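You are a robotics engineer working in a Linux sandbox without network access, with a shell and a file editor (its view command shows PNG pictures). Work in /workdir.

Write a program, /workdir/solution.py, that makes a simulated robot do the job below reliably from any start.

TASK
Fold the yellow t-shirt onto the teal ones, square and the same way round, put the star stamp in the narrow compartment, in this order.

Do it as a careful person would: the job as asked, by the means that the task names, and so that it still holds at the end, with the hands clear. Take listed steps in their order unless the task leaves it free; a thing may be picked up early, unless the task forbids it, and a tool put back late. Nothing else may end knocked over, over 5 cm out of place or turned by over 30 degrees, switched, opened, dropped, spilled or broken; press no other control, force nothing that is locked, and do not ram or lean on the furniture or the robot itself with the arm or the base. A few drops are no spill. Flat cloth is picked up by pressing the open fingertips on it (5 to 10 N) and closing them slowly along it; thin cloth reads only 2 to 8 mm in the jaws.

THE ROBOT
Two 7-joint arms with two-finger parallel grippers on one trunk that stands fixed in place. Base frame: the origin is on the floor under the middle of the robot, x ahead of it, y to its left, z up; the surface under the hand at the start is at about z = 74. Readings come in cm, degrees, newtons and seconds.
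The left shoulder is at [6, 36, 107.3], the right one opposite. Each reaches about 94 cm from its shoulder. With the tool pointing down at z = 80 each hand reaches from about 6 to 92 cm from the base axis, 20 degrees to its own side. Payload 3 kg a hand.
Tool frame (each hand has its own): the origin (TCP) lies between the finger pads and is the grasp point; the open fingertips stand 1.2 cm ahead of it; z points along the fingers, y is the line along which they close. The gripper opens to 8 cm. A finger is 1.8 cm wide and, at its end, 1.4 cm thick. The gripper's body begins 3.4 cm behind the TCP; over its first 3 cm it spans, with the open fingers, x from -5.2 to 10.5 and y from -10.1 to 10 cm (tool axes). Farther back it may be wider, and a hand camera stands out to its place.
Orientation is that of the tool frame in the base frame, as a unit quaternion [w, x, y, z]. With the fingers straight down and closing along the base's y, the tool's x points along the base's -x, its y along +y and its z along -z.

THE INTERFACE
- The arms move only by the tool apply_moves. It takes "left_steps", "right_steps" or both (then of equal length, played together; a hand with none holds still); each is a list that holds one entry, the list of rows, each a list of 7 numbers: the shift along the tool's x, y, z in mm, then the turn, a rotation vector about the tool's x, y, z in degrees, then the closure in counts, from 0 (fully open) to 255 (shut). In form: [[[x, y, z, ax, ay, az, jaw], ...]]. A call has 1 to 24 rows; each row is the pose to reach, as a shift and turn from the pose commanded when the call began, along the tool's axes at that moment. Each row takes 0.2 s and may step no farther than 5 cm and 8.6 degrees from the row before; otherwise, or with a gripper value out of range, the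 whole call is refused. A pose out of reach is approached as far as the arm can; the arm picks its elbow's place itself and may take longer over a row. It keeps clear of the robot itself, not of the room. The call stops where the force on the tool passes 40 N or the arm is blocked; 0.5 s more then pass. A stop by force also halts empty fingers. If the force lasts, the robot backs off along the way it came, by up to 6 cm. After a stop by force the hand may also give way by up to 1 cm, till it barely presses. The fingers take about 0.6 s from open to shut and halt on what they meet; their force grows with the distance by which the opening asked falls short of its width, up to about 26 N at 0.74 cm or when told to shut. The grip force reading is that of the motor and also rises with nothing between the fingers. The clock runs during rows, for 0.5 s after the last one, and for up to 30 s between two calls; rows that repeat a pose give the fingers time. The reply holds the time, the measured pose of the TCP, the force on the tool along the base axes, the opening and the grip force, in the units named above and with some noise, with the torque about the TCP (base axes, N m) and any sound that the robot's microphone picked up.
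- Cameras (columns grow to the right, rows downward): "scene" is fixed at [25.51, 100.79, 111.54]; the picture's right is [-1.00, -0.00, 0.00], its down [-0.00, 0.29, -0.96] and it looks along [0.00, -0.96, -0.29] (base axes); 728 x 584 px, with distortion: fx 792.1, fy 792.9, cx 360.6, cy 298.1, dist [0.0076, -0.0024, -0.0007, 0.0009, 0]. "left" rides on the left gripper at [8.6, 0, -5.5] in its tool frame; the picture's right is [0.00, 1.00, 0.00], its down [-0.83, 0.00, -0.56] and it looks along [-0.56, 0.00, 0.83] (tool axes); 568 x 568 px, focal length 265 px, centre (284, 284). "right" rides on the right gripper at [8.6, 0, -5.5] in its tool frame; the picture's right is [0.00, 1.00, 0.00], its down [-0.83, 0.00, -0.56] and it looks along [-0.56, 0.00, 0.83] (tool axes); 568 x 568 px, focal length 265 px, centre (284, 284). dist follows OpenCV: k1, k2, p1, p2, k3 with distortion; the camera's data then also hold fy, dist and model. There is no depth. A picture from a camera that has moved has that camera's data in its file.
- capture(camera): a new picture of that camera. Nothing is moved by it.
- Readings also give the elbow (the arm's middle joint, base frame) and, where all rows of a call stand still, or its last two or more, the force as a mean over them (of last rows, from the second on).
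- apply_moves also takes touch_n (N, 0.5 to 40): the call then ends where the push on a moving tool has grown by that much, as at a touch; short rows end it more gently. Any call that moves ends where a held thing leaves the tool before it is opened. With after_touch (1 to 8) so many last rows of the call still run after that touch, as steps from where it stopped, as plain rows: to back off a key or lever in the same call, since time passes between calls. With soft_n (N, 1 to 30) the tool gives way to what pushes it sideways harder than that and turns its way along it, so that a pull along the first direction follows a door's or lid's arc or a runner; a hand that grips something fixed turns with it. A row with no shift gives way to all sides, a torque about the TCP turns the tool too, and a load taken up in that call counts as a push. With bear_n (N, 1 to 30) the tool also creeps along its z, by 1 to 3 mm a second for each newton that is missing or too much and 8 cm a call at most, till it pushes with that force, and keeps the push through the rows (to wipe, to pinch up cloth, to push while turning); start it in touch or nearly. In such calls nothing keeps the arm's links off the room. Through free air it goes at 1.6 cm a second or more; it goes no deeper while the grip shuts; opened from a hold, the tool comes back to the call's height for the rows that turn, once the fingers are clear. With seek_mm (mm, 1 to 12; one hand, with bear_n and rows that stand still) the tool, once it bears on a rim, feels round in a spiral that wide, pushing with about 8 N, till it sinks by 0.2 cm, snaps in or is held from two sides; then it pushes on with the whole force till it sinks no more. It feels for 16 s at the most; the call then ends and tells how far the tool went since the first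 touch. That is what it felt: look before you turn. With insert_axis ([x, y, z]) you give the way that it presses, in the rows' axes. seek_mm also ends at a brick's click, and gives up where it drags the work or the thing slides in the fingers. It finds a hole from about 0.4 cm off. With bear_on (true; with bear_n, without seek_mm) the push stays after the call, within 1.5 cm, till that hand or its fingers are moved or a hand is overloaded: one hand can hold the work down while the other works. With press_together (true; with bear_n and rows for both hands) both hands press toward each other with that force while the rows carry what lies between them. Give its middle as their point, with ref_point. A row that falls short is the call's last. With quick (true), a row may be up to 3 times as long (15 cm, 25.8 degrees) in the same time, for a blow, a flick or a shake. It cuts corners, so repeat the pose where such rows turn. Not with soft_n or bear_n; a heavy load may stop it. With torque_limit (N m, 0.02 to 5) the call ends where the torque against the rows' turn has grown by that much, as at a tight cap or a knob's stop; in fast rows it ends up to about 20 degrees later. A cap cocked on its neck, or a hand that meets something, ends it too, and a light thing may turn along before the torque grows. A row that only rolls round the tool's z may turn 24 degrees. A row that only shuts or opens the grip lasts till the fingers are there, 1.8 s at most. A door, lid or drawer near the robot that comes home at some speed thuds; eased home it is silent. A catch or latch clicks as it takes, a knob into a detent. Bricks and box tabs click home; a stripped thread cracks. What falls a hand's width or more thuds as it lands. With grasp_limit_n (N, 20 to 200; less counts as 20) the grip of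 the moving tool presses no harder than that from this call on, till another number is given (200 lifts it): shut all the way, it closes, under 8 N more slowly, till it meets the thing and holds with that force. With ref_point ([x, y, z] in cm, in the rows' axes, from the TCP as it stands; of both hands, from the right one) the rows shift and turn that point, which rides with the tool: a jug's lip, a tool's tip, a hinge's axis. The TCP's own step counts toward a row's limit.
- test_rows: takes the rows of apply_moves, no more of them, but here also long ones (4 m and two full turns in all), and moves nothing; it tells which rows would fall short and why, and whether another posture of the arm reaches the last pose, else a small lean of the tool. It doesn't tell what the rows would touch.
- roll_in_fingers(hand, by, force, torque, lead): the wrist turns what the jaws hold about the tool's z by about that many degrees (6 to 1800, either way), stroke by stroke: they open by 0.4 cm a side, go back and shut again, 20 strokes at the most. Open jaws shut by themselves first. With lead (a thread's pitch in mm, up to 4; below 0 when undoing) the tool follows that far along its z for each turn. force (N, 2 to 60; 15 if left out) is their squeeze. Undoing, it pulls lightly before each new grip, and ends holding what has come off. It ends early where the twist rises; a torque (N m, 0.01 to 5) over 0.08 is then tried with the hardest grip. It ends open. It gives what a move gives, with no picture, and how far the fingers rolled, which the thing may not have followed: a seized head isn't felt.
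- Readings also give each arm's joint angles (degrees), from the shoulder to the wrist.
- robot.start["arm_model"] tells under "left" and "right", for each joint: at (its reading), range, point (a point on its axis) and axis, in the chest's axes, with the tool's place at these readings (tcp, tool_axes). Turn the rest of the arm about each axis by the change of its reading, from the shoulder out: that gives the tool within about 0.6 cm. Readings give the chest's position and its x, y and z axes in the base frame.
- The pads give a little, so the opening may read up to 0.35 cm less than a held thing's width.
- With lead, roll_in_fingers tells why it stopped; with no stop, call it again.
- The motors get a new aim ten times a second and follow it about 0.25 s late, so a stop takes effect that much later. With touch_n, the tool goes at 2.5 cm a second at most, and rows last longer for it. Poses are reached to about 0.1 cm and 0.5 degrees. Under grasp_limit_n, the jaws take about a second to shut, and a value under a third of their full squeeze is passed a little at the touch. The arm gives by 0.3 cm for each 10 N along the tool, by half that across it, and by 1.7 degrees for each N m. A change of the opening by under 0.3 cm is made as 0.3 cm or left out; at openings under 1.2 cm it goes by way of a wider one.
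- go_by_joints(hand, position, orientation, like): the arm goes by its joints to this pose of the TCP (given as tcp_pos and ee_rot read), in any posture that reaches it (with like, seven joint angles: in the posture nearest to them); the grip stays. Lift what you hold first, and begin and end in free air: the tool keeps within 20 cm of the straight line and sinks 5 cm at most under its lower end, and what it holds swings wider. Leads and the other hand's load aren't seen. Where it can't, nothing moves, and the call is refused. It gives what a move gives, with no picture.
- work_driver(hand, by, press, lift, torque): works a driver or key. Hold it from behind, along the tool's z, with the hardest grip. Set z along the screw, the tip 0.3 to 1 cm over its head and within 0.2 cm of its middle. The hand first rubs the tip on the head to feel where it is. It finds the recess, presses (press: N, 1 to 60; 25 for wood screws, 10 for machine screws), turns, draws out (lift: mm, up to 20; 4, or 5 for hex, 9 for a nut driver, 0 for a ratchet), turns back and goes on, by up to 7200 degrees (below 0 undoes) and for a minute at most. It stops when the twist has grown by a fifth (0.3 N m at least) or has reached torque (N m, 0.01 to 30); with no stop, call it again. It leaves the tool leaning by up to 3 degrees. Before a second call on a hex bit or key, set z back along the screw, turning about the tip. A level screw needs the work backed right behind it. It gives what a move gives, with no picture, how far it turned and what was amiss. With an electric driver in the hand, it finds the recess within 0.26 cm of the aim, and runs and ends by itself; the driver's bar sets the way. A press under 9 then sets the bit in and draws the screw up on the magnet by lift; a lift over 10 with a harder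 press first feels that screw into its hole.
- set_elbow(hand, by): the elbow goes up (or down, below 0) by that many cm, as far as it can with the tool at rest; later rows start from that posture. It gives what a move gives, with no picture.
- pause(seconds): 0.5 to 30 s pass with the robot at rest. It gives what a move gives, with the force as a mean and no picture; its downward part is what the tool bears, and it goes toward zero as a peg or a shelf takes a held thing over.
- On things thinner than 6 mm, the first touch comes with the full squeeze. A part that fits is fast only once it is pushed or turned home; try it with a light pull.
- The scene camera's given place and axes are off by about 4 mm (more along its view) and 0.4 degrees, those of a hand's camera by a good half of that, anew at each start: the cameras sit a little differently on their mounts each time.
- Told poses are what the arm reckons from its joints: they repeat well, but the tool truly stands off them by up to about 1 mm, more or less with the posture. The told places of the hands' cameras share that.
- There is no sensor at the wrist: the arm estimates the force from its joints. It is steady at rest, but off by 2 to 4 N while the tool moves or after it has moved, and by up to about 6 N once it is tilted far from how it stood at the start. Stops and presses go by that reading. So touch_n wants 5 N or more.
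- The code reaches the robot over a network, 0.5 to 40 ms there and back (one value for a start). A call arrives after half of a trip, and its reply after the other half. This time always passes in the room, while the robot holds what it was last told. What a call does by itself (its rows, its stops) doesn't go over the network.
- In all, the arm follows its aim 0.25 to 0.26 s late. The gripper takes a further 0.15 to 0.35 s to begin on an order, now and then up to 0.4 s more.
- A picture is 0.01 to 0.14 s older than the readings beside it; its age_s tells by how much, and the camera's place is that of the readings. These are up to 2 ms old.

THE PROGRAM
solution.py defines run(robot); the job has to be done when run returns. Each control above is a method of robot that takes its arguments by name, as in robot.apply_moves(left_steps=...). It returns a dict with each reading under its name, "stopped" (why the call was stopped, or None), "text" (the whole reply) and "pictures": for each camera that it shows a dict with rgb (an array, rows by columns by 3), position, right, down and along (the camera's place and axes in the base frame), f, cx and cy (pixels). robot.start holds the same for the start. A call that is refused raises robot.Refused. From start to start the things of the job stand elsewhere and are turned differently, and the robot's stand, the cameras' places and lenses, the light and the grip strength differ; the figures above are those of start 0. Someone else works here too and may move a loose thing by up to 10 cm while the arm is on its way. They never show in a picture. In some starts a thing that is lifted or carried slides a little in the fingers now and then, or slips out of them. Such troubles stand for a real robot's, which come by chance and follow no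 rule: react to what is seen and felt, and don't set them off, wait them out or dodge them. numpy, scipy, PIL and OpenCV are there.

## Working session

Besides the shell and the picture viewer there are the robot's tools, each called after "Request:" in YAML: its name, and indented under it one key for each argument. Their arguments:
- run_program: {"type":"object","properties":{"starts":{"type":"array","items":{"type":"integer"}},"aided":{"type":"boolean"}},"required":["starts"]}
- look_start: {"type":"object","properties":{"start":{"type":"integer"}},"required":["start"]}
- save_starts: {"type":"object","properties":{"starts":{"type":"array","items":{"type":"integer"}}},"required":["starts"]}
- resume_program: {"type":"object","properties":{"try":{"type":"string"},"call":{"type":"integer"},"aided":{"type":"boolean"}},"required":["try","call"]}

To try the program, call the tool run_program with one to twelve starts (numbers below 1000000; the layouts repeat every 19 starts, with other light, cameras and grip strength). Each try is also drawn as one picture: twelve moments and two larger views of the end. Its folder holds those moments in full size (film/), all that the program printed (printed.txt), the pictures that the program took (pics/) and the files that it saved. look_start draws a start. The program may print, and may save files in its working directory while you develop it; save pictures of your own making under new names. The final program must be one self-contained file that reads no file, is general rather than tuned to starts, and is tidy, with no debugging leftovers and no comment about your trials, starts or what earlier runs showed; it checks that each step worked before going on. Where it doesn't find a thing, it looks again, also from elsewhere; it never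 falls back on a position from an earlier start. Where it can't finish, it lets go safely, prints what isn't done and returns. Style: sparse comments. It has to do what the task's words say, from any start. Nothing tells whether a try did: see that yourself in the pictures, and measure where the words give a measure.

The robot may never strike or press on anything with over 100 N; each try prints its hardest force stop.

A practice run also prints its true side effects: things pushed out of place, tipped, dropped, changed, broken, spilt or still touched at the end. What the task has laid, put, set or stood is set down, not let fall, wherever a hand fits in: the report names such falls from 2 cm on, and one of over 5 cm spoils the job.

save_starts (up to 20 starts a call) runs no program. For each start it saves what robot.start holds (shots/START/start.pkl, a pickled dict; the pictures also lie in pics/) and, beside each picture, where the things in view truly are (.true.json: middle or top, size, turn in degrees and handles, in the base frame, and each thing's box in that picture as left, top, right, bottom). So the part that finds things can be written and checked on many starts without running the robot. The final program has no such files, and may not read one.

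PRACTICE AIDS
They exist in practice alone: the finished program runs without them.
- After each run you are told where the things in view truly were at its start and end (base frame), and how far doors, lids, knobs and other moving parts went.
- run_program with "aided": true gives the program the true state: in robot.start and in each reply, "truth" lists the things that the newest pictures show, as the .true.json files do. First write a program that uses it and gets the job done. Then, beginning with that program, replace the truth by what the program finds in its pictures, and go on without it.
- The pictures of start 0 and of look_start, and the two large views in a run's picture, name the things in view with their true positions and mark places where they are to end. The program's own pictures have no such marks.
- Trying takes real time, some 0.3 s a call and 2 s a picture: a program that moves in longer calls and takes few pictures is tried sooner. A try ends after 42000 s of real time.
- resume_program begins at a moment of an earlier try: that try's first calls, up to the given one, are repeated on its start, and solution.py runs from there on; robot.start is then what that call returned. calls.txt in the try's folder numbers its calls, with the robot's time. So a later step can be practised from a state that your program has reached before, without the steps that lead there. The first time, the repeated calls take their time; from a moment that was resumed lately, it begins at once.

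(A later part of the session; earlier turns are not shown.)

```bash
cd /workdir && sed -n 1,420p solution.py
```

```text
"""Spread and fold the yellow t-shirt, lay it on the teal pile, then put the stamp in the narrow compartment."""
import math
from collections import namedtuple

import cv2
import numpy as np
from scipy import ndimage, optimize
from scipy.spatial.transform import Rotation as Rot

HANDS = ("left", "right")
OTHER = {"left": "right", "right": "left"}
SIDE = {"left": 1.0, "right": -1.0}
UP = np.array([0.0, 0.0, 1.0])
FELL_SHORT = "fell short"
TOOL_LENGTH, WRIST_OFFSET, ARM_FOLDED, ARM_SPAN = 20.7, 8.8, 23.0, 70.5
TIP, MOST_LEAN = 1.4, 68.0
HAND_BOX = np.array([[x, y, z] for x in np.linspace(-5.2, 10.5, 6) for y in np.linspace(-10.1, 10.1, 8) for z in (-3.4, -9.0)])

# yaw: where the hand's camera looks, in degrees; tilt: how far and which way the fingers lean from straight down
Pose = namedtuple("Pose", "p yaw tilt gap", defaults=(None,) * 4)


class Trouble(Exception):
    """A step did not work and has to be tried anew."""


class Spoilt(Trouble):
    """The shirt does not lie as it should and has to be spread out anew."""


def unit(v):
    v = np.asarray(v, float)
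    return v / (np.linalg.norm(v) + 1e-12)


def heading(deg):
    return np.array([math.cos(math.radians(deg)), math.sin(math.radians(deg))])


def bearing(v):
    return math.degrees(math.atan2(v[1], v[0]))


def wrap(deg):
    return (deg + 180.0) % 360.0 - 180.0


def left_of(v):
    return np.array([-v[1], v[0]])


def at(xy, z):
    return np.array([xy[0], xy[1], z], float)


def for_hand(value, h):
    return value[h] if isinstance(value, dict) else value


def tool_axes(yaw, tilt):
    lean = Rot.from_rotvec([tilt[1], -tilt[0], 0.0], degrees=True)
    return (lean * Rot.from_euler("z", yaw, degrees=True)).as_matrix() @ np.diag([-1.0, 1.0, -1.0])


def pose_of(p, axes, near):
    """The pose with these tool axes, its yaw within half a turn of `near`."""
    tilt = unit(axes[:2, 2]) * math.degrees(math.acos(np.clip(-axes[2, 2], -1, 1)))
    flat = axes.T @ tool_axes(0.0, tilt)
    return Pose(p, near + wrap(bearing(flat[:, 0]) - near), tilt)


def angle_between(a, b):
    return math.degrees(math.acos(np.clip((np.trace(a.T @ b) - 1) / 2, -1, 1)))


class Arms:
    """Moves both hands through poses given in the base frame."""

    def __init__(self, robot):
        self.robot = robot
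        self.state = dict(robot.start)
        chest = np.array(robot.start["chest position"], float)
        self.shoulder = {h: chest + robot.start["arm_model"][h]["point"][0] for h in HANDS}
        self.aim_gap = {h: self.gap(h) for h in HANDS}
        self.turn = {h: 0.0 for h in HANDS}

    def note(self, reply):
        self.state.update(reply)
        return reply

    def pos(self, h):
        return np.array(self.state[h + "_tcp_pos"], float)

    def axes(self, h):
        w, x, y, z = self.state[h + "_ee_rot"]
        return Rot.from_quat([x, y, z, w]).as_matrix()

    def gap(self, h):
        return self.state[h + "_finger_gap"]

    def pose(self, h):
        return pose_of(self.pos(h), self.axes(h), self.turn[h])._replace(gap=self.aim_gap[h])

    def azimuth(self, h, p):
        return bearing(np.asarray(p)[:2] - self.shoulder[h][:2])

    def stretch(self, h, p, tilt):
        """How far the wrist is from the shoulder in this pose."""
        size = np.linalg.norm(tilt)
        z = at(unit(tilt) * math.sin(math.radians(size)), -math.cos(math.radians(size)))
        v = p - TOOL_LENGTH * z - self.shoulder[h]
        along = v @ z
        return math.hypot(along, np.linalg.norm(v - along * z) - WRIST_OFFSET)

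    def reaches(self, h, p, tilt):
        return ARM_FOLDED <= self.stretch(h, p, tilt) <= ARM_SPAN

    def lean_to_reach(self, h, p, tilt):
        way = heading(self.azimuth(h, p)) * (1 if self.stretch(h, p, tilt) > ARM_FOLDED else -1)
        for extra in np.arange(0.0, max(MOST_LEAN - tilt @ way, 0.1), 0.5):
            if self.reaches(h, p, tilt + extra * way):
                break
        return tilt + extra * way

    def wrist_allows(self, h, p, yaw):
        return -195 <= SIDE[h] * (yaw - self.azimuth(h, p)) <= 108

    def move(self, step=4.6, hold=0, ease=False, retries=2, **kw):
        """Go through each hand's poses (fields left out stay as they are); other arguments go to apply_moves."""
        ways = {h: kw.pop(h) for h in HANDS if h in kw}
        ways = {h: w if isinstance(w, list) else [w] for h, w in ways.items()}
        legs = max(len(w) for w in ways.values())
        dense = {h: self._trace(h, w + [Pose()] * (legs - len(w))) for h, w in ways.items()}
        cost = np.max([[max(np.linalg.norm(b[0].p - a[0].p) / step, angle_between(a[1], b[1]) / 7.0, 1e-4)
                        for a, b in zip(d, d[1:])] for d in dense.values()], axis=0)
        run = np.r_[0.0, np.cumsum(cost)]
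        if ease:
            pace = np.clip(np.sqrt(np.minimum(run + 0.25, run[-1] - run + 0.08)[1:] / 2.5), 0.1, 1.0)
            run = np.r_[0.0, np.cumsum(cost / pace)]
        stops = [0, len(cost)] if ease else range(0, len(cost) + 1, len(cost) // legs)
        marks = []
        for a, b in zip(stops, stops[1:]):
            n = max(1, math.ceil(run[b] - run[a] - 0.02))
            marks += list(np.interp(np.linspace(run[a], run[b], n + 1)[1:], run, np.arange(len(run))))
        marks += marks[-1:] * hold
        rows = {h: [self._between(d, m) for m in marks] for h, d in dense.items()}
        size = math.ceil(len(marks) / math.ceil(len(marks) / 24))
        for i in range(0, len(marks), size):
            stopped = self._play({h: r[i:i + size] for h, r in rows.items()}, kw)
            if stopped and retries and len(rows) == 2 and "meet the other arm" in self.state["text"]:
                # Go on from here with the wrists leaning apart.
                done = i + int(np.argmin([np.linalg.norm(q.p - self.pos("right")) for q in rows["right"][i:i + size]]))
                rest = {h: [q._replace(tilt=q.tilt - [0, 5 * SIDE[h]]) for q in r[done:]] for h, r in rows.items()}
                return self.move(step, retries=retries - 1, **rest, **kw)
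            if stopped:
                return stopped
        return None

    def go(self, **kw):
        stopped = self.move(**kw)
        if stopped:
            raise Trouble(stopped)

    def _trace(self, h, way):
        a = self.pose(h)
        poses = [a]
        for goal in way:
            b = Pose(*(old if new is None else np.asarray(new, float) for old, new in zip(a, goal)))
            for k in np.linspace(0, 1, 21)[1:]:
                p, yaw, tilt, gap = (u + (v - u) * k for u, v in zip(a, b))
                poses.append(Pose(p, yaw, self.lean_to_reach(h, p, tilt), gap))
            a = b
        return [(q, tool_axes(q.yaw, q.tilt)) for q in poses]

    @staticmethod
    def _between(dense, mark):
        i = min(int(mark), len(dense) - 2)
        return Pose(*(u + (v - u) * (mark - i) for u, v in zip(dense[i][0], dense[i + 1][0])))

    def _play(self, rows, options):
        steps = {}
        for h, poses in rows.items():
            p0, back = self.pos(h), self.axes(h).T
            steps[h + "_steps"] = [[[*(back @ (q.p - p0) * 10).tolist(),
                                     *Rot.from_matrix(back @ tool_axes(q.yaw, q.tilt)).as_rotvec(degrees=True).tolist(),
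                                     round(255 * (1 - float(np.clip(q.gap, 0, 8)) / 8))] for q in poses]]
        reply = self.note(self.robot.apply_moves(**steps, **options))
        for h, poses in rows.items():
            self.turn[h] = float(poses[len(poses) // 2].yaw)
            self.turn[h] = self.pose(h).yaw
            self.aim_gap[h] = float(poses[-1].gap)
        short = [h for h, poses in rows.items() if np.linalg.norm(self.pos(h) - poses[-1].p) > 1.5
                 or angle_between(self.axes(h), tool_axes(poses[-1].yaw, poses[-1].tilt)) > 10]
        return reply["stopped"] or (f"the {short[0]} arm {FELL_SHORT}" if short else None)

    def shake(self):
        """Swing what the hands hold to and fro."""
        swings = [(x, 0) for x in (6, -6, -6, 6, 6, -6, -6)] + [(0, z) for z in (5, -5, 5, -5, 0, 0, 0, 0)]
        poses = {h: self.pose(h) for h in HANDS}
        self._play({h: [q._replace(p=q.p + [x, 0, z]) for x, z in swings] for h, q in poses.items()}, {"quick": True})

    def by_joints(self, h, pose):
        """Go to the pose in the arm's plain posture; gives what stopped it."""
        out = SIDE[h] * self.azimuth(h, pose.p)
        like = [-out, 0, 0, self.state[h + "_joint angles"][3], 0, 60, SIDE[h] * pose.yaw - out]
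        orientation = np.roll(Rot.from_matrix(tool_axes(pose.yaw, pose.tilt)).as_quat(), 1).tolist()
        try:
            reply = self.note(self.robot.go_by_joints(hand=h, position=list(map(float, pose.p)), orientation=orientation, like=like))
        except self.robot.Refused as error:
            return str(error)
        self.turn[h] = float(pose.yaw)
        return reply["stopped"]

    def upright(self):
        """Bring an arm whose elbow has swung aside back into its plain posture."""
        for h in HANDS:
            if abs(self.state[h + "_joint angles"][2]) > 30 and self.by_joints(h, self.pose(h)):
                self.note(self.robot.set_elbow(hand=h, by=25))

    def picture(self, camera):
        pic = self.note(self.robot.capture(camera=camera))["pictures"][camera]
        return {k: np.asarray(v) for k, v in pic.items()} | {"gap": self.state.get(camera + "_finger_gap", 8)}


CELL = 0.2
MAP_X, MAP_Y = (12.0, 112.0), (-88.0, 80.0)


def project(pic, points):
    d = np.asarray(points, float) - pic["position"]
    z = np.maximum(d @ pic["along"], 1e-3)
    return np.stack([pic["cx"] + pic["f"] * (d @ pic["right"]) / z, pic["cy"] + pic["f"] * (d @ pic["down"]) / z], -1)


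def ray(pic, uv):
    uv = np.asarray(uv, float)
    return (pic["along"] + (uv[..., :1] - pic["cx"]) / pic["f"] * pic["right"]
            + (uv[..., 1:] - pic["cy"]) / pic["f"] * pic["down"])


def on_plane(pic, uv, z):
    d = ray(pic, uv)
    return pic["position"] + d * (z - pic["position"][2]) / d[..., 2:]


def sample(image, uv, outside=0):
    """Values of a one-channel image at (column, row) places."""
    uv = np.asarray(uv, float)
    return ndimage.map_coordinates(image, [uv[..., 1], uv[..., 0]], order=1, cval=outside)


def chroma(rgb, blur=0.8):
    """Log ratios red/green and green/blue, which shadows hardly change."""
    im = np.log(cv2.GaussianBlur(rgb.astype(np.float32), (0, 0), blur) + 6)
    return im[..., 0] - im[..., 1], im[..., 1] - im[..., 2]


def yellowness(rgb):
    """High for the shirt and low for wood; where red is overexposed, its usual share stands in."""
    rg, gb = chroma(rgb)
    clipped = np.clip((cv2.GaussianBlur(rgb[..., 0], (0, 0), 0.8) - 225.0) / 20, 0, 1)
    usual = np.median(np.r_[rg[(rg > 0) & (clipped == 0)], 0.0])
    return gb - 1.5 * np.maximum(rg, np.maximum(0.08, clipped * (usual - 0.03)))


def unhidden(pic):
    """The part of a hand camera's picture that the hand leaves free."""
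    h, w = pic["rgb"].shape[:2]
    if pic.get("gap", 8) < 7.5:
        return np.repeat(np.arange(h)[:, None] < 0.59 * h, w, 1).astype(np.uint8)
    free = np.array([[0, 0], [1, 0], [1, .76], [.79, .6], [.65, .6], [.65, .76], [.73, .83],
                     [.27, .83], [.35, .76], [.35, .6], [.21, .6], [0, .76]]) * [w, h]
    return cv2.fillPoly(np.zeros((h, w), np.uint8), [free.astype(np.int32)], 1)


def disc(radius):
    return cv2.getStructuringElement(cv2.MORPH_ELLIPSE, (2 * int(round(radius)) + 1,) * 2)


def largest(mask):
    n, labels, stats, _ = cv2.connectedComponentsWithStats(mask.astype(np.uint8))
    if n < 2:
        return np.zeros(mask.shape, np.uint8)
    return (labels == 1 + np.argmax(stats[1:, cv2.CC_STAT_AREA])).astype(np.uint8)


def yellow_mask(rgb, valid):
    """The largest yellow patch, cut halfway between its own colour and that of its surroundings."""
    y = yellowness(rgb)
    valid = valid > 0
    lit = valid & (rgb.max(-1) > 25)
    if lit.sum() < 500:
        return np.zeros(y.shape, np.uint8)
    top = np.percentile(y[lit], 99.6)
    seed = largest(cv2.morphologyEx(((y > max(top - 0.2, 0.22)) & lit).astype(np.uint8), cv2.MORPH_OPEN, disc(2)))
    if seed.sum() < 150:
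        return np.zeros(y.shape, np.uint8)
    inside = np.median(y[seed > 0])
    ring = (cv2.dilate(seed, disc(25)) > 0) & valid & (y < inside - 0.2)
    outside = np.median(y[ring]) if ring.sum() > 50 else inside - 0.4
    mask = ((y > outside + 0.45 * (inside - outside)) & valid).astype(np.uint8)
    mask = cv2.morphologyEx(cv2.morphologyEx(mask, cv2.MORPH_CLOSE, disc(2)), cv2.MORPH_OPEN, disc(1))
    return ndimage.binary_fill_holes(largest(mask)).astype(np.uint8)


def to_map(xy):
    xy = np.asarray(xy, float)
    return np.stack([(MAP_Y[1] - xy[..., 1]) / CELL, (MAP_X[1] - xy[..., 0]) / CELL], -1)


def from_map(uv):
    uv = np.asarray(uv, float)
    return np.stack([MAP_X[1] - uv[..., 1] * CELL, MAP_Y[1] - uv[..., 0] * CELL], -1)


def plan_view(pic, z):
    """The picture as seen from straight above on the level z (up is away from the robot), and where it is known."""
    cols, rows = np.meshgrid(np.arange(round((MAP_Y[1] - MAP_Y[0]) / CELL)), np.arange(round((MAP_X[1] - MAP_X[0]) / CELL)))
    xy = from_map(np.stack([cols, rows], -1))
    uv = project(pic, np.dstack([xy, np.full(cols.shape, z)])).astype(np.float32)
    return (cv2.remap(pic["rgb"], uv[..., 0], uv[..., 1], cv2.INTER_LINEAR, borderMode=cv2.BORDER_REPLICATE),
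            cv2.remap(unhidden(pic), uv[..., 0], uv[..., 1], cv2.INTER_NEAREST))


def outline_of(points, spacing=0.25):
    """Evenly spaced points round a polygon, anticlockwise."""
    if np.sum(points[:, 0] * np.roll(points[:, 1], -1) - points[:, 1] * np.roll(points[:, 0], -1)) < 0:
        points = points[::-1]
    points = np.vstack([points, points[:1]])
    run = np.r_[0, np.cumsum(np.linalg.norm(np.diff(points, axis=0), axis=1))]
    even = np.arange(0, run[-1], spacing)
    return np.stack([np.interp(even, run, points[:, k]) for k in (0, 1)], -1)


def outline(mask):
    contour = max(cv2.findContours(mask, cv2.RETR_EXTERNAL, cv2.CHAIN_APPROX_NONE)[0], key=len)[:, 0]
    return outline_of(ndimage.gaussian_filter1d(from_map(contour), 1.2, axis=0, mode="wrap"))


Corner = namedtuple("Corner", "p inward angle")


def corners(points, arm=10, blunt=135):
    """The outward corners of an outline."""
    back, ahead = np.roll(points, arm, 0) - points, np.roll(points, -arm, 0) - points
    angle = np.degrees(np.arctan2(ahead[:, 0] * back[:, 1] - ahead[:, 1] * back[:, 0], np.sum(ahead * back, 1))) % 360
    sharp = (angle == ndimage.minimum_filter1d(angle, arm + 1, mode="wrap")) & (angle < blunt)
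    return [Corner(points[i], unit(unit(back[i]) + unit(ahead[i])), angle[i]) for i in np.flatnonzero(sharp)]


class Cloth:
    """The yellow shirt as one picture shows it, lying on the level z."""

    def __init__(self, pic, z):
        self.z = z
        self.rgb, self.known = plan_view(pic, z)
        self.mask = yellow_mask(self.rgb, self.known)
        self.area = self.mask.sum() * CELL ** 2
        self.found = self.area > 60
        if self.found:
            self.edge = outline(self.mask)
            self.centre = from_map(np.argwhere(self.mask).mean(0)[::-1])
            self.corners = corners(self.edge)
            self.whole = (cv2.dilate(self.mask, disc(2)) > self.known).sum() < 30
            self.depth = (cv2.distanceTransform(self.mask, cv2.DIST_L2, 5)
                          - cv2.distanceTransform(1 - self.mask, cv2.DIST_L2, 5)) * CELL

    def inside(self, xy):
        """How far points lie inside the outline (below 0: outside)."""
        return sample(self.depth, to_map(np.atleast_2d(xy)), -20.0)

    def has_moved(self, pic):
        """Whether a later picture shows cloth well outside this outline, or none well inside it."""
        now = Cloth(pic, self.z)
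        wrong = (now.known > 0) & np.where(now.mask > 0, self.depth < -1.8, self.depth > 1.8)
        return wrong.sum() * CELL ** 2 > 20


class Box:
    """A rectangle on the table."""

    def __init__(self, centre, turn, size):
        self.size = np.array(size)
        self.put(centre, turn)

    def put(self, centre, turn):
        self.centre, self.turn = np.array(centre), wrap(turn)
        self.axes = np.array([heading(turn), heading(turn + 90)])

    def local(self, xy):
        return (xy - self.centre) @ self.axes.T

    def place(self, own):
        return self.centre + np.asarray(own, float) @ self.axes

    def outside(self, xy):
        return np.max(np.abs(self.local(xy)) - self.size / 2, axis=-1)


class Outline(Box):
    """The rectangle that an outline keeps to, with its first axis near `way`."""

    def __init__(self, edge, way):
        centre, size, turn = cv2.minAreaRect(edge.astype(np.float32))
        quarters = round((bearing(way) - turn) / 90)
        guess = [*centre, turn + 90 * quarters, *(size[::-1] if quarters % 2 else size)]
        v = optimize.least_squares(lambda v: Box(v[:2], v[2], v[3:]).outside(edge), guess, loss="soft_l1", f_scale=0.2).x
        super().__init__(v[:2], v[2], v[3:])
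        self.own = self.local(edge)
        self.bulge = np.abs(self.own).max(0) - self.size / 2

    def end(self, sign, band=6.5):
        """How far the outline reaches along the first axis, near its middle."""
        return sign * np.max(sign * self.own[np.abs(self.own[:, 1]) < band, 0])

    def end_at(self, sign, across):
        """How far the outline reaches along the first axis, this far to the left of its middle."""
        off = np.where(sign * self.own[:, 0] > 0, np.abs(self.own[:, 1] - across), np.inf)
        return float(np.median(self.own[off < off.min() + 0.9, 0]))
```

```bash
cd /workdir && sed -n 420,850p solution.py
```

```text
    @property
    def length(self):
        return self.end(1) - self.end(-1)


def patches(mask, least):
    """The middles and areas of the patches of a mask, largest first."""
    _, _, stats, middles = cv2.connectedComponentsWithStats(mask.astype(np.uint8))
    order = 1 + np.argsort(-stats[1:, cv2.CC_STAT_AREA])
    return [(middles[i], stats[i, cv2.CC_STAT_AREA]) for i in order if stats[i, cv2.CC_STAT_AREA] >= least]


def teal_mask(rgb, valid):
    rg, _ = chroma(rgb)
    seed = largest(cv2.morphologyEx(((rg < -0.3) & (valid > 0)).astype(np.uint8), cv2.MORPH_OPEN, disc(3)))
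    if seed.sum() < 300:
        return np.zeros(rg.shape, np.uint8)
    mask = (rg < (np.median(rg[seed > 0]) + 0.15) / 2) & (valid > 0)
    return ndimage.binary_fill_holes(largest(cv2.morphologyEx(mask.astype(np.uint8), cv2.MORPH_OPEN, disc(1)))).astype(np.uint8)


def stars(rgb, mask):
    """The red and the blue patches printed on a shirt."""
    rg, gb = chroma(rgb)
    inner = cv2.erode(mask, disc(3)) > 0
    if not inner.any():
        return [], []
    red = inner & (rg > max(np.median(rg[inner]), 0) + 0.4)
    blue = inner & (gb < min(np.median(gb[inner]) - 0.3, 0))
    return patches(red, 12), patches(blue, 40)


def meeting_point(pics, places):
    """The point nearest to the lines of sight through these places."""
    planes = [np.eye(3) - np.outer(*[unit(ray(pic, uv))] * 2) for pic, uv in zip(pics, places)]
    return np.linalg.solve(sum(planes), sum(m @ pic["position"] for m, pic in zip(planes, pics)))


def star_places(pic, z):
    """Where the blue, the left red and the right red star of the top teal shirt lie, or None."""
    red, blue = stars(pic["rgb"], teal_mask(pic["rgb"], np.ones(pic["rgb"].shape[:2])))
    if len(red) < 2 or not blue:
        return None
    middle, *pair = on_plane(pic, [blue[0][0], red[0][0], red[1][0]], z)[:, :2]
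    return np.array([middle, *sorted(pair, key=lambda p: -left_of(2 * middle - sum(pair)) @ p)])


class Pile(Outline):
    """The top teal shirt: its outline, which points to the collar, its stars and its height."""

    def __init__(self, edge, places, top):
        super().__init__(edge, places[0] - places[1:].mean(0))
        self.top, self.marks = top, self.local(places)

    def has_moved(self, pic):
        """Whether the picture shows teal cloth on the table well away from this outline."""
        places = on_plane(pic, np.argwhere(teal_mask(pic["rgb"], unhidden(pic)))[:, ::-1], self.top - 2)[:, :2]
        return np.sum((self.outside(places) > 3.5) & (self.outside(places) < 14)) > 120


def find_pile(pics):
    """The top teal shirt from two pictures, or None."""
    marks = [stars(pic["rgb"], teal_mask(pic["rgb"], unhidden(pic))) for pic in pics]
    if not all(len(red) >= 2 and blue for red, blue in marks):
        return None
    middle = meeting_point(pics, [blue[0][0] for _, blue in marks])
    rgb, known = plan_view(pics[-1], middle[2] - 0.75)
    mask = teal_mask(rgb, known)
    if not mask.any() or (cv2.dilate(mask, disc(2)) > known).any():
        return None
    places = star_places(pics[-1], middle[2])
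    return None if places is None else Pile(outline(mask), places, middle[2])


def table_limits(pic, z):
    """x of the table's near edge and y of its right edge, where the wood ends; None for one that is not in view."""
    rgb, known = plan_view(pic, z)
    rg, gb = chroma(rgb, 1.5)
    warm = np.where((known > 0) & (cv2.dilate(yellow_mask(rgb, known), disc(5)) == 0), rg + gb, np.nan)

    def end_of_wood(strip):
        profile = np.array([np.nanmedian(line) if np.isfinite(line).sum() > 30 else np.nan for line in strip])
        drop = np.nan_to_num(np.array([profile[i - 12:i - 2].mean() - profile[i + 2:i + 12].mean()
                                       for i in range(12, len(profile) - 12)]))
        i = int(np.argmax(drop))
        steep = np.nan_to_num(profile[i + 4:i + 19] - profile[i + 6:i + 21])
        return i + 5 + int(np.argmax(steep)) if drop[i] > 0.12 else None

    (c0, r0), (c1, r1) = to_map([[55, -10], [14, -50]]).astype(int)
    row = end_of_wood(warm[r0:r1, c0:c1])
    near = None if row is None else float(from_map([0, r0 + row])[0])
    (c0, r0), (c1, r1) = to_map([[90, -45], [42, -87]]).astype(int)
    col = end_of_wood(warm[r0:r1, c0:c1].T)
    return near, None if col is None else float(from_map([c0 + col, 0])[1])


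def lowest_point(pics, top):
    """The lowest tip of the shirt that hangs from `top`, carved out of its silhouettes."""
    span = np.arange(-15, 15.1, 0.4)
    heights = np.arange(top[2] - 62, top[2] - 6, 0.4)
    grid = np.stack(np.meshgrid(top[0] + span, top[1] + span, heights, indexing="ij"), -1)
    miss, seen = np.zeros(grid.shape[:3]), np.zeros(grid.shape[:3])
    for pic in pics:
        free = unhidden(pic)
        mask = yellow_mask(pic["rgb"], np.ones_like(free))
        if not mask.any():
            continue
        uv = project(pic, grid)
        visible = sample(np.maximum(free, mask).astype(np.float32), uv) > 0.5
        away = sample(cv2.distanceTransform(1 - mask, cv2.DIST_L2, 5), uv) * ((grid - pic["position"]) @ pic["along"]) / pic["f"]
        miss = np.maximum(miss, np.where(visible, away, 0))
        seen += visible
    solid = largest_volume((miss < 0.2) & (seen >= 2))
    if solid is None:
        return None
    floor = np.flatnonzero(solid.any((0, 1)))[0]
    slab = solid[:, :, floor:floor + 4]
    labels, _ = ndimage.label(slab, np.ones((3, 3, 3)))
    tip = np.bincount(labels[:, :, 0][slab[:, :, 0]]).argmax()
    return at(grid[:, :, floor:floor + 4][labels == tip].mean(0), heights[floor])


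def largest_volume(solid):
    labels, n = ndimage.label(solid, np.ones((3, 3, 3)))
    return labels == 1 + np.bincount(labels[solid])[1:].argmax() if n else None


# Half the outline of a t-shirt as (along, across), from the middle of the hem to the back of the neck.
HALF_SHIRT = np.array([[0, 0], [0, 15.3], [24.6, 15.6], [24.8, 19.8], [33.3, 24.6], [38, 15], [43, 4.8], [42, 0]])
HEM, SLEEVE, NECK = HALF_SHIRT[1], HALF_SHIRT[4], HALF_SHIRT[6]
SHOULDER = np.array([37.0, 17.0])
KEY_POINTS = [point * [1, side] for point in (HEM, SLEEVE) for side in (1, -1)]
BEND = 1.0


class Pattern:
    """The flat shirt's outline, its corners and the distance from it."""

    def __init__(self, half):
        mask = np.zeros((700, 800), np.uint8)
        self.polygon = np.vstack([half, half[-2:0:-1] * [1, -1]])
        cv2.fillPoly(mask, [np.round(self.pixel(self.polygon)).astype(np.int32)], 1)
        self.depth = (cv2.distanceTransform(mask, cv2.DIST_L2, 5) - cv2.distanceTransform(1 - mask, cv2.DIST_L2, 5)) / 10
        ends = zip(self.polygon, np.roll(self.polygon, -1, 0))
        self.edge = np.vstack([np.linspace(a, b, max(1, round(np.linalg.norm(b - a) / 1.2)), endpoint=False) for a, b in ends])
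        self.corners = corners(outline_of(self.polygon[::-1]))

    @staticmethod
    def pixel(points):
        return points[..., ::-1] * 10 + [400, 130]

    def inside(self, points):
        pixel = self.pixel(points)
        held = np.clip(pixel, 0, [799, 699])
        return sample(self.depth, held) - np.linalg.norm(pixel - held, axis=-1) / 10


PATTERN = Pattern(HALF_SHIRT)


class Lie:
    """How the shirt lies: the middle of its hem, its heading, and one straight crease beyond which it is turned over."""

    def __init__(self, cloth, values):
        self.values = np.asarray(values, float)
        self.origin, self.axes = self.values[:2], np.array([heading(values[2]), heading(values[2] + 90)])
        self.normal, self.offset = heading(values[3]), values[4] + heading(values[3]) @ cloth.centre
        self.cloth = cloth

    def own(self, xy):
        return (xy - self.origin) @ self.axes.T

    def beyond(self, xy):
        return xy @ self.normal - self.offset

    def mirrored(self, xy):
        return xy - (2 * self.beyond(xy) + BEND)[..., None] * self.normal

    def place(self, points):
        """Where points of the pattern lie."""
        xy = self.origin + np.asarray(points, float) @ self.axes
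        return np.where((self.beyond(xy) > -BEND / 2)[..., None], self.mirrored(xy), xy)

    def layers(self, xy):
        """How far places lie inside the part before the crease and inside the part beyond it."""
        return [PATTERN.inside(self.own(q)) for q in (xy, self.mirrored(xy))]

    def misfit(self):
        edge = self.cloth.edge[::4]
        return np.r_[np.minimum(np.maximum(*self.layers(edge)), -self.beyond(edge)),
                     np.minimum(self.cloth.inside(self.place(PATTERN.edge)), 0)]

    @property
    def error(self):
        return float(np.sqrt(np.mean(np.minimum(self.misfit() ** 2, 16))))

    def crease_at(self, along):
        """How far to the left of the shirt's middle the crease runs."""
        return -self.beyond(self.origin + along * self.axes[0]) / (self.normal @ self.axes[1] + 1e-9)

    def other_way(self):
        """The same lie, with the part beyond the crease taken as the one that stayed."""
        turn, normal, offset = self.values[2:]
        return Lie(self.cloth, [*self.mirrored(self.origin), wrap(2 * normal + 180 - turn), normal, offset])

    def refined(self, weights=1.0):
        fit = optimize.least_squares(lambda v: Lie(self.cloth, v).misfit() * weights, self.values, loss="soft_l1", f_scale=0.5,
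                                     x_scale=[1, 1, 3, 3, 1], diff_step=1e-3, max_nfev=25)
        return Lie(self.cloth, fit.x)

    def on_body(self, shoulders):
        """Which terms of the misfit belong to the body, taken this wide at the top."""
        own = np.vstack([self.own(self.cloth.edge[::4]), PATTERN.edge])
        return np.abs(own[:, 1]) < np.where(own[:, 0] > 20, shoulders, np.inf)

    def by_body(self, shoulders=HEM[1] - 1.5):
        """This lie fitted anew without the sleeves, which often lie short."""
        lie = self.refined(self.on_body(shoulders))
        return lie.refined(lie.on_body(shoulders))

    def flat(self):
        """The lie without a crease, if the body of the shirt keeps to that."""
        lie = Lie(self.cloth, [*self.values[:3], 0, 100]).by_body(9.0)
        fits = np.sqrt(np.mean(lie.misfit()[lie.on_body(9.0)] ** 2)) < 1.0
        return lie if fits and PATTERN.inside(lie.own(self.cloth.edge)).min() > -3.0 else None


def fit_lie(cloth):
    """The lie that explains the outline best."""
    hull = cv2.approxPolyDP(cv2.convexHull(cloth.edge.astype(np.float32)), 0.8, True)[:, 0]
    creases = [(0.0, 100.0)]
    for a, b in sorted(zip(hull, np.roll(hull, -1, 0)), key=lambda e: -np.linalg.norm(e[1] - e[0]))[:5]:
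        normal = unit(left_of(b - a))
        normal *= np.sign(normal @ (a - cloth.centre))
        creases.append((bearing(normal), normal @ (a - cloth.centre)))
    guesses = []
    for seen in cloth.corners:
        for own in PATTERN.corners:
            turn = bearing(seen.inward) - bearing(own.inward)
            origin = seen.p - own.p @ [heading(turn), heading(turn + 90)]
            guesses += [Lie(cloth, [*origin, turn, *crease]) for crease in creases]
    fits = [guess.refined() for guess in sorted(guesses, key=lambda lie: lie.error)[:14]]
    best = min(fits, key=lambda lie: lie.error, default=None)
    return best.other_way() if best and best.beyond(best.origin + NECK[0] / 2 * best.axes[0]) > 0 else best


STAR_HEIGHT, BLOCK_HALF, KNOB_HEIGHT, KNOB_WIDTH = 1.4, 1.9, 5.1, 2.5
COMPARTMENT, RIM_HEIGHT, FLOOR_HEIGHT = np.array([7.0, 22.4]), 1.6, 0.5


def turned(yaw, pitch=0.0):
    return Rot.from_euler("ZY", [yaw, pitch], degrees=True).as_matrix()


def stars_on_wood(pic, z):
    """Where the picture shows small blue stars on bare wood, with their places on the level z; the plainest first."""
    rg, gb = chroma(pic["rgb"], 0.6)
    cool, yellow = -(rg + gb), yellowness(pic["rgb"])
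    wood = max(np.median(np.r_[cool[(cool < -0.15) & (yellow < 0.2)], -0.3]), -0.42)
    found = []
    glare = (pic["rgb"][..., 0] > 232) & (cool < wood + 0.44)
    for level, share in ((wood + 0.33, 0.0), (wood + 0.55, 0.6)):
        _, labels, stats, _ = cv2.connectedComponentsWithStats(((cool > level) & (gb < 0.04)).astype(np.uint8))
        for i, (left, top, width, height, area) in enumerate(stats):
            if not 8 <= area <= 4000:
                continue
            window = np.s_[max(top - 8, 0):top + height + 8, max(left - 8, 0):left + width + 8]
            blob = (labels[window] == i).astype(np.uint8)
            near = cv2.dilate(blob, disc(2)) > 0
            ring = (cv2.dilate(blob, disc(4)) > 0) & ~near
            around, inside = np.median(cool[window][ring]), np.percentile(cool[window][blob > 0], 75)
            if (np.percentile(cool[window][ring], 80) > level - 0.03 or inside - around < 0.36
                    or np.median(yellow[window][ring]) > 0.25 or glare[window][ring].mean() < share):
                continue
            weight = np.clip(cool[window] - (2 * around + inside) / 3, 0, (inside - around) / 2) * near
            uv = np.array(ndimage.center_of_mass(weight)[::-1]) + [window[1].start, window[0].start]
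            place = on_plane(pic, uv, z)
            size = max(width, height) * ((place - pic["position"]) @ pic["along"]) / pic["f"]
            if 0.3 < size < 3.2 and all(np.linalg.norm(uv - other) > 5 for _, other, _ in found):
                found.append(((inside - around) * math.sqrt(area), uv, place))
    return [(uv, place) for _, uv, place in sorted(found, key=lambda star: -star[0])]


def stars_near(pics, guess, z, within):
    return [(pic, uv) for pic in pics for uv, place in stars_on_wood(pic, z) if np.linalg.norm(place[:2] - guess) < within]


def fit_stamp(pics, guess, floor):
    """The middle of the pad and the axes of the standing stamp whose stars are seen near `guess`, or None."""
    seen = stars_near(pics, guess, floor + STAR_HEIGHT, 5)

    def misfit(v):
        normals = np.array([heading(v[2] + 90 * k) for k in range(4)])
        gaps = [2 * (v[3] - STAR_HEIGHT)]
        for pic, uv in seen:
            facing = normals @ unit(pic["position"][:2] - v[:2])
            alone = sum(other is pic for other, _ in seen) == 1
            faces = v[:2] + BLOCK_HALF * normals[facing > (facing.max() - 0.3 if alone else 0)]
            gaps += list(min(faces - on_plane(pic, uv, floor + v[3])[:2], key=np.linalg.norm))
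        return np.array(gaps)

    places = np.array([on_plane(pic, uv, floor + STAR_HEIGHT)[:2] for pic, uv in seen]).reshape(-1, 2)
    if len({id(pic) for pic, _ in seen}) < 2 or np.ptp(places, axis=0).max() < BLOCK_HALF * 0.8:
        return None
    start = places.mean(0) + 1.3 * unit(sum(unit(places.mean(0) - pic["position"][:2]) for pic in pics))
    fit = min((optimize.least_squares(misfit, [*start, turn, STAR_HEIGHT], x_scale=[1, 1, 20, 1])
               for turn in (0, 22, 45, 67)), key=lambda f: f.cost)
    return (at(fit.x, floor), turned(fit.x[2])) if np.abs(fit.fun).max() < 0.6 else None


def fit_tipped_stamp(pics, guess, floor):
    """The middle of the pad and the axes of a stamp that lies anyhow, or None. One point of each star aims at the knob."""
    seen = stars_near(pics, guess, floor + 2.5, 7)
    if len(seen) < 4:
        return None
    cool = {id(pic): -sum(chroma(pic["rgb"], 0.6)) for pic in pics}
    spokes = 0.62 * np.array([heading(36 * k) for k in range(10)])

    def misfit(v):
        axes = Rot.from_rotvec(v[3:]).as_matrix().T
        normals, gaps = np.r_[axes[:2], -axes[:2]], []
        for pic, uv in seen:
            sight, faces = unit(ray(pic, uv)), v[:3] + BLOCK_HALF * normals - pic["position"]
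            k = np.argmin(np.linalg.norm(np.cross(faces, sight), axis=1) + 9 * (normals @ sight > 0))
            star = pic["position"] + sight * (faces[k] @ sight)
            ring = sample(cool[id(pic)], project(pic, star + spokes @ [axes[2], np.cross(axes[2], normals[k])]))
            gaps.append([*np.cross(faces[k], sight), 0.4 * (1 - (ring[::2].mean() - ring[1::2].mean()) / (np.ptp(ring) + 0.1))])
        return np.ravel(gaps)

    start = meeting_point(*zip(*seen)) - UP
    fit = min((optimize.least_squares(misfit, [*start, *turn], loss="soft_l1", f_scale=0.3, diff_step=1e-3, max_nfev=15)
               for turn in Rot.create_group("I").as_rotvec() + 0.1), key=lambda f: f.cost)
    gaps, axes = fit.fun.reshape(-1, 4), Rot.from_rotvec(fit.x[3:]).as_matrix()
    good = np.median(np.linalg.norm(gaps[:, :3], axis=1)) < 0.4 and np.median(gaps[:, 3]) < 0.3
    return (fit.x[:3] - STAR_HEIGHT * axes[:, 2], axes) if good else None


def find_compartment(pic, centre, turn, z):
    """The box of thin wooden walls that lies within a few centimetres of the guess, or None."""
    rg, gb = chroma(pic["rgb"], 1.2)
    free = unhidden(pic)
    bare = (free > yellow_mask(pic["rgb"], free)) & (rg > 0)
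    wood = (bare & (rg + gb > 0.55 * np.median(np.r_[(rg + gb)[bare], 0.0]))).astype(float)
    light = np.log(pic["rgb"].mean(-1) + 6)
    spans = [np.arange(-size / 2 - 4.5, size / 2 + 4.55, 0.1) for size in COMPARTMENT]
    own = np.stack(np.meshgrid(*spans, indexing="ij"), -1)
    fits = []
    for angle in turn + np.arange(-10.0, 10.1):
        axes = np.array([heading(angle), heading(angle + 90)])
        uv = project(pic, np.dstack([centre + own @ axes, np.full(own.shape[:2], z)]))
        usable = ndimage.minimum_filter(sample(wood, uv), 9) > 0.5
        offset, strength, plain = np.zeros(2), np.zeros(2), np.zeros(2)
        for k in (0, 1):
            part = usable & (np.abs(own[..., 1 - k]) < COMPARTMENT[1 - k] / 2 - 1.5)
            bend = ndimage.gaussian_filter(sample(light, uv), 1.2, order=(2 - 2 * k, 2 * k))
            lines = ndimage.gaussian_filter1d(np.abs((bend * part).mean(1 - k)), 2.5) + 1e-4
            apart = round(10 * COMPARTMENT[k])
            pairs = np.sqrt(lines[:-apart] * lines[apart:])[10:-10]
            offset[k], strength[k], plain[k] = spans[k][10 + np.argmax(pairs)] + COMPARTMENT[k] / 2, pairs.max(), np.median(pairs)
        fits.append((strength[0], min(strength / plain), centre + offset @ axes, angle))
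    _, contrast, middle, angle = max(fits, key=lambda fit: fit[0])
    return Box(middle, angle, COMPARTMENT) if contrast > 3 else None


class Bench(Arms):
    """The hands at the table: looking, pinching, hanging and laying cloth."""

    def __init__(self, robot):
        super().__init__(robot)
        self.table = 74.0
        self.near = self.wall = self.pile = None
        self.doubted = np.zeros(2)

    def parked(self, h):
        return Pose([60, 46 * SIDE[h], self.table + 22], 0, [0, 0], 8)

    def view_pose(self, target, height, back=0.0):
        """The camera this high over the table, with the target in the middle of the free part of its picture."""
        eye = np.array([np.clip(target[0] - back, 34, 70 - 0.35 * height), max(target[1], (self.wall or -60) + 16)])
        tilt = np.array([math.degrees(math.atan2(target[0] - eye[0], height)) - 18, 0.0])
        return Pose(at(eye, self.table + height) - tool_axes(0, tilt) @ [8.6, 0, -5.5], 0, tilt, 8)

    def raised(self, h, height):
        p = self.pos(h)
        return Pose(at(p, max(p[2], self.table + height)))

    def retire(self, h):
        """Go to the parking place, by the joints if the arm is stuck; gives what stopped it."""
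        stopped = self.move(**{h: [self.raised(h, 14), self.parked(h)]})
        return self.by_joints(h, self.parked(h)) if stopped and FELL_SHORT in stopped else stopped

    def park(self, h):
        stopped = np.linalg.norm(self.pos(h) - self.parked(h).p) > 2 and self.retire(h)
        if stopped:
            raise Trouble(stopped)

    def view(self, h, target, height, back=0.0):
        """A picture from above, with the other hand out of the way."""
        self.park(OTHER[h])
        self.go(**{h: [self.raised(h, 14), self.view_pose(target, height, back)]})
        self.upright()
        return self.picture(h)

    def look(self, target, height=54, level=0.4):
        """Find the shirt, first at the target and then all over the table."""
        places = [([55, -35], 58), ([55, 20], 58), ([85, -25], 50), ([85, 25], 50)]
        for _ in range(7):
            pic = self.view("right" if target[1] < 4 else "left", target, height)
            if self.pile.has_moved(pic):
                self.renew_pile()
            cloth = Cloth(pic, self.table + level)
            if cloth.found and cloth.whole:
                return cloth
            if cloth.found:
                target, height = cloth.centre, min(height + 8, 60)
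            elif places:
                target, height = places.pop(0)
        if not cloth.found:
            raise Trouble("the yellow shirt is not in view")
        return cloth

    def find_table(self):
        for target, height, back in (([44, -42], 44, 6), ([38, -45], 36, 0), ([55, -45], 56, 15)):
            near, wall = table_limits(self.view("right", target, height, back), self.table)
            self.near, self.wall = self.near or near, self.wall or wall
            if self.near and self.wall:
                return True
        raise Trouble("the table's edges are not in view")

    def pile_near(self, target):
```

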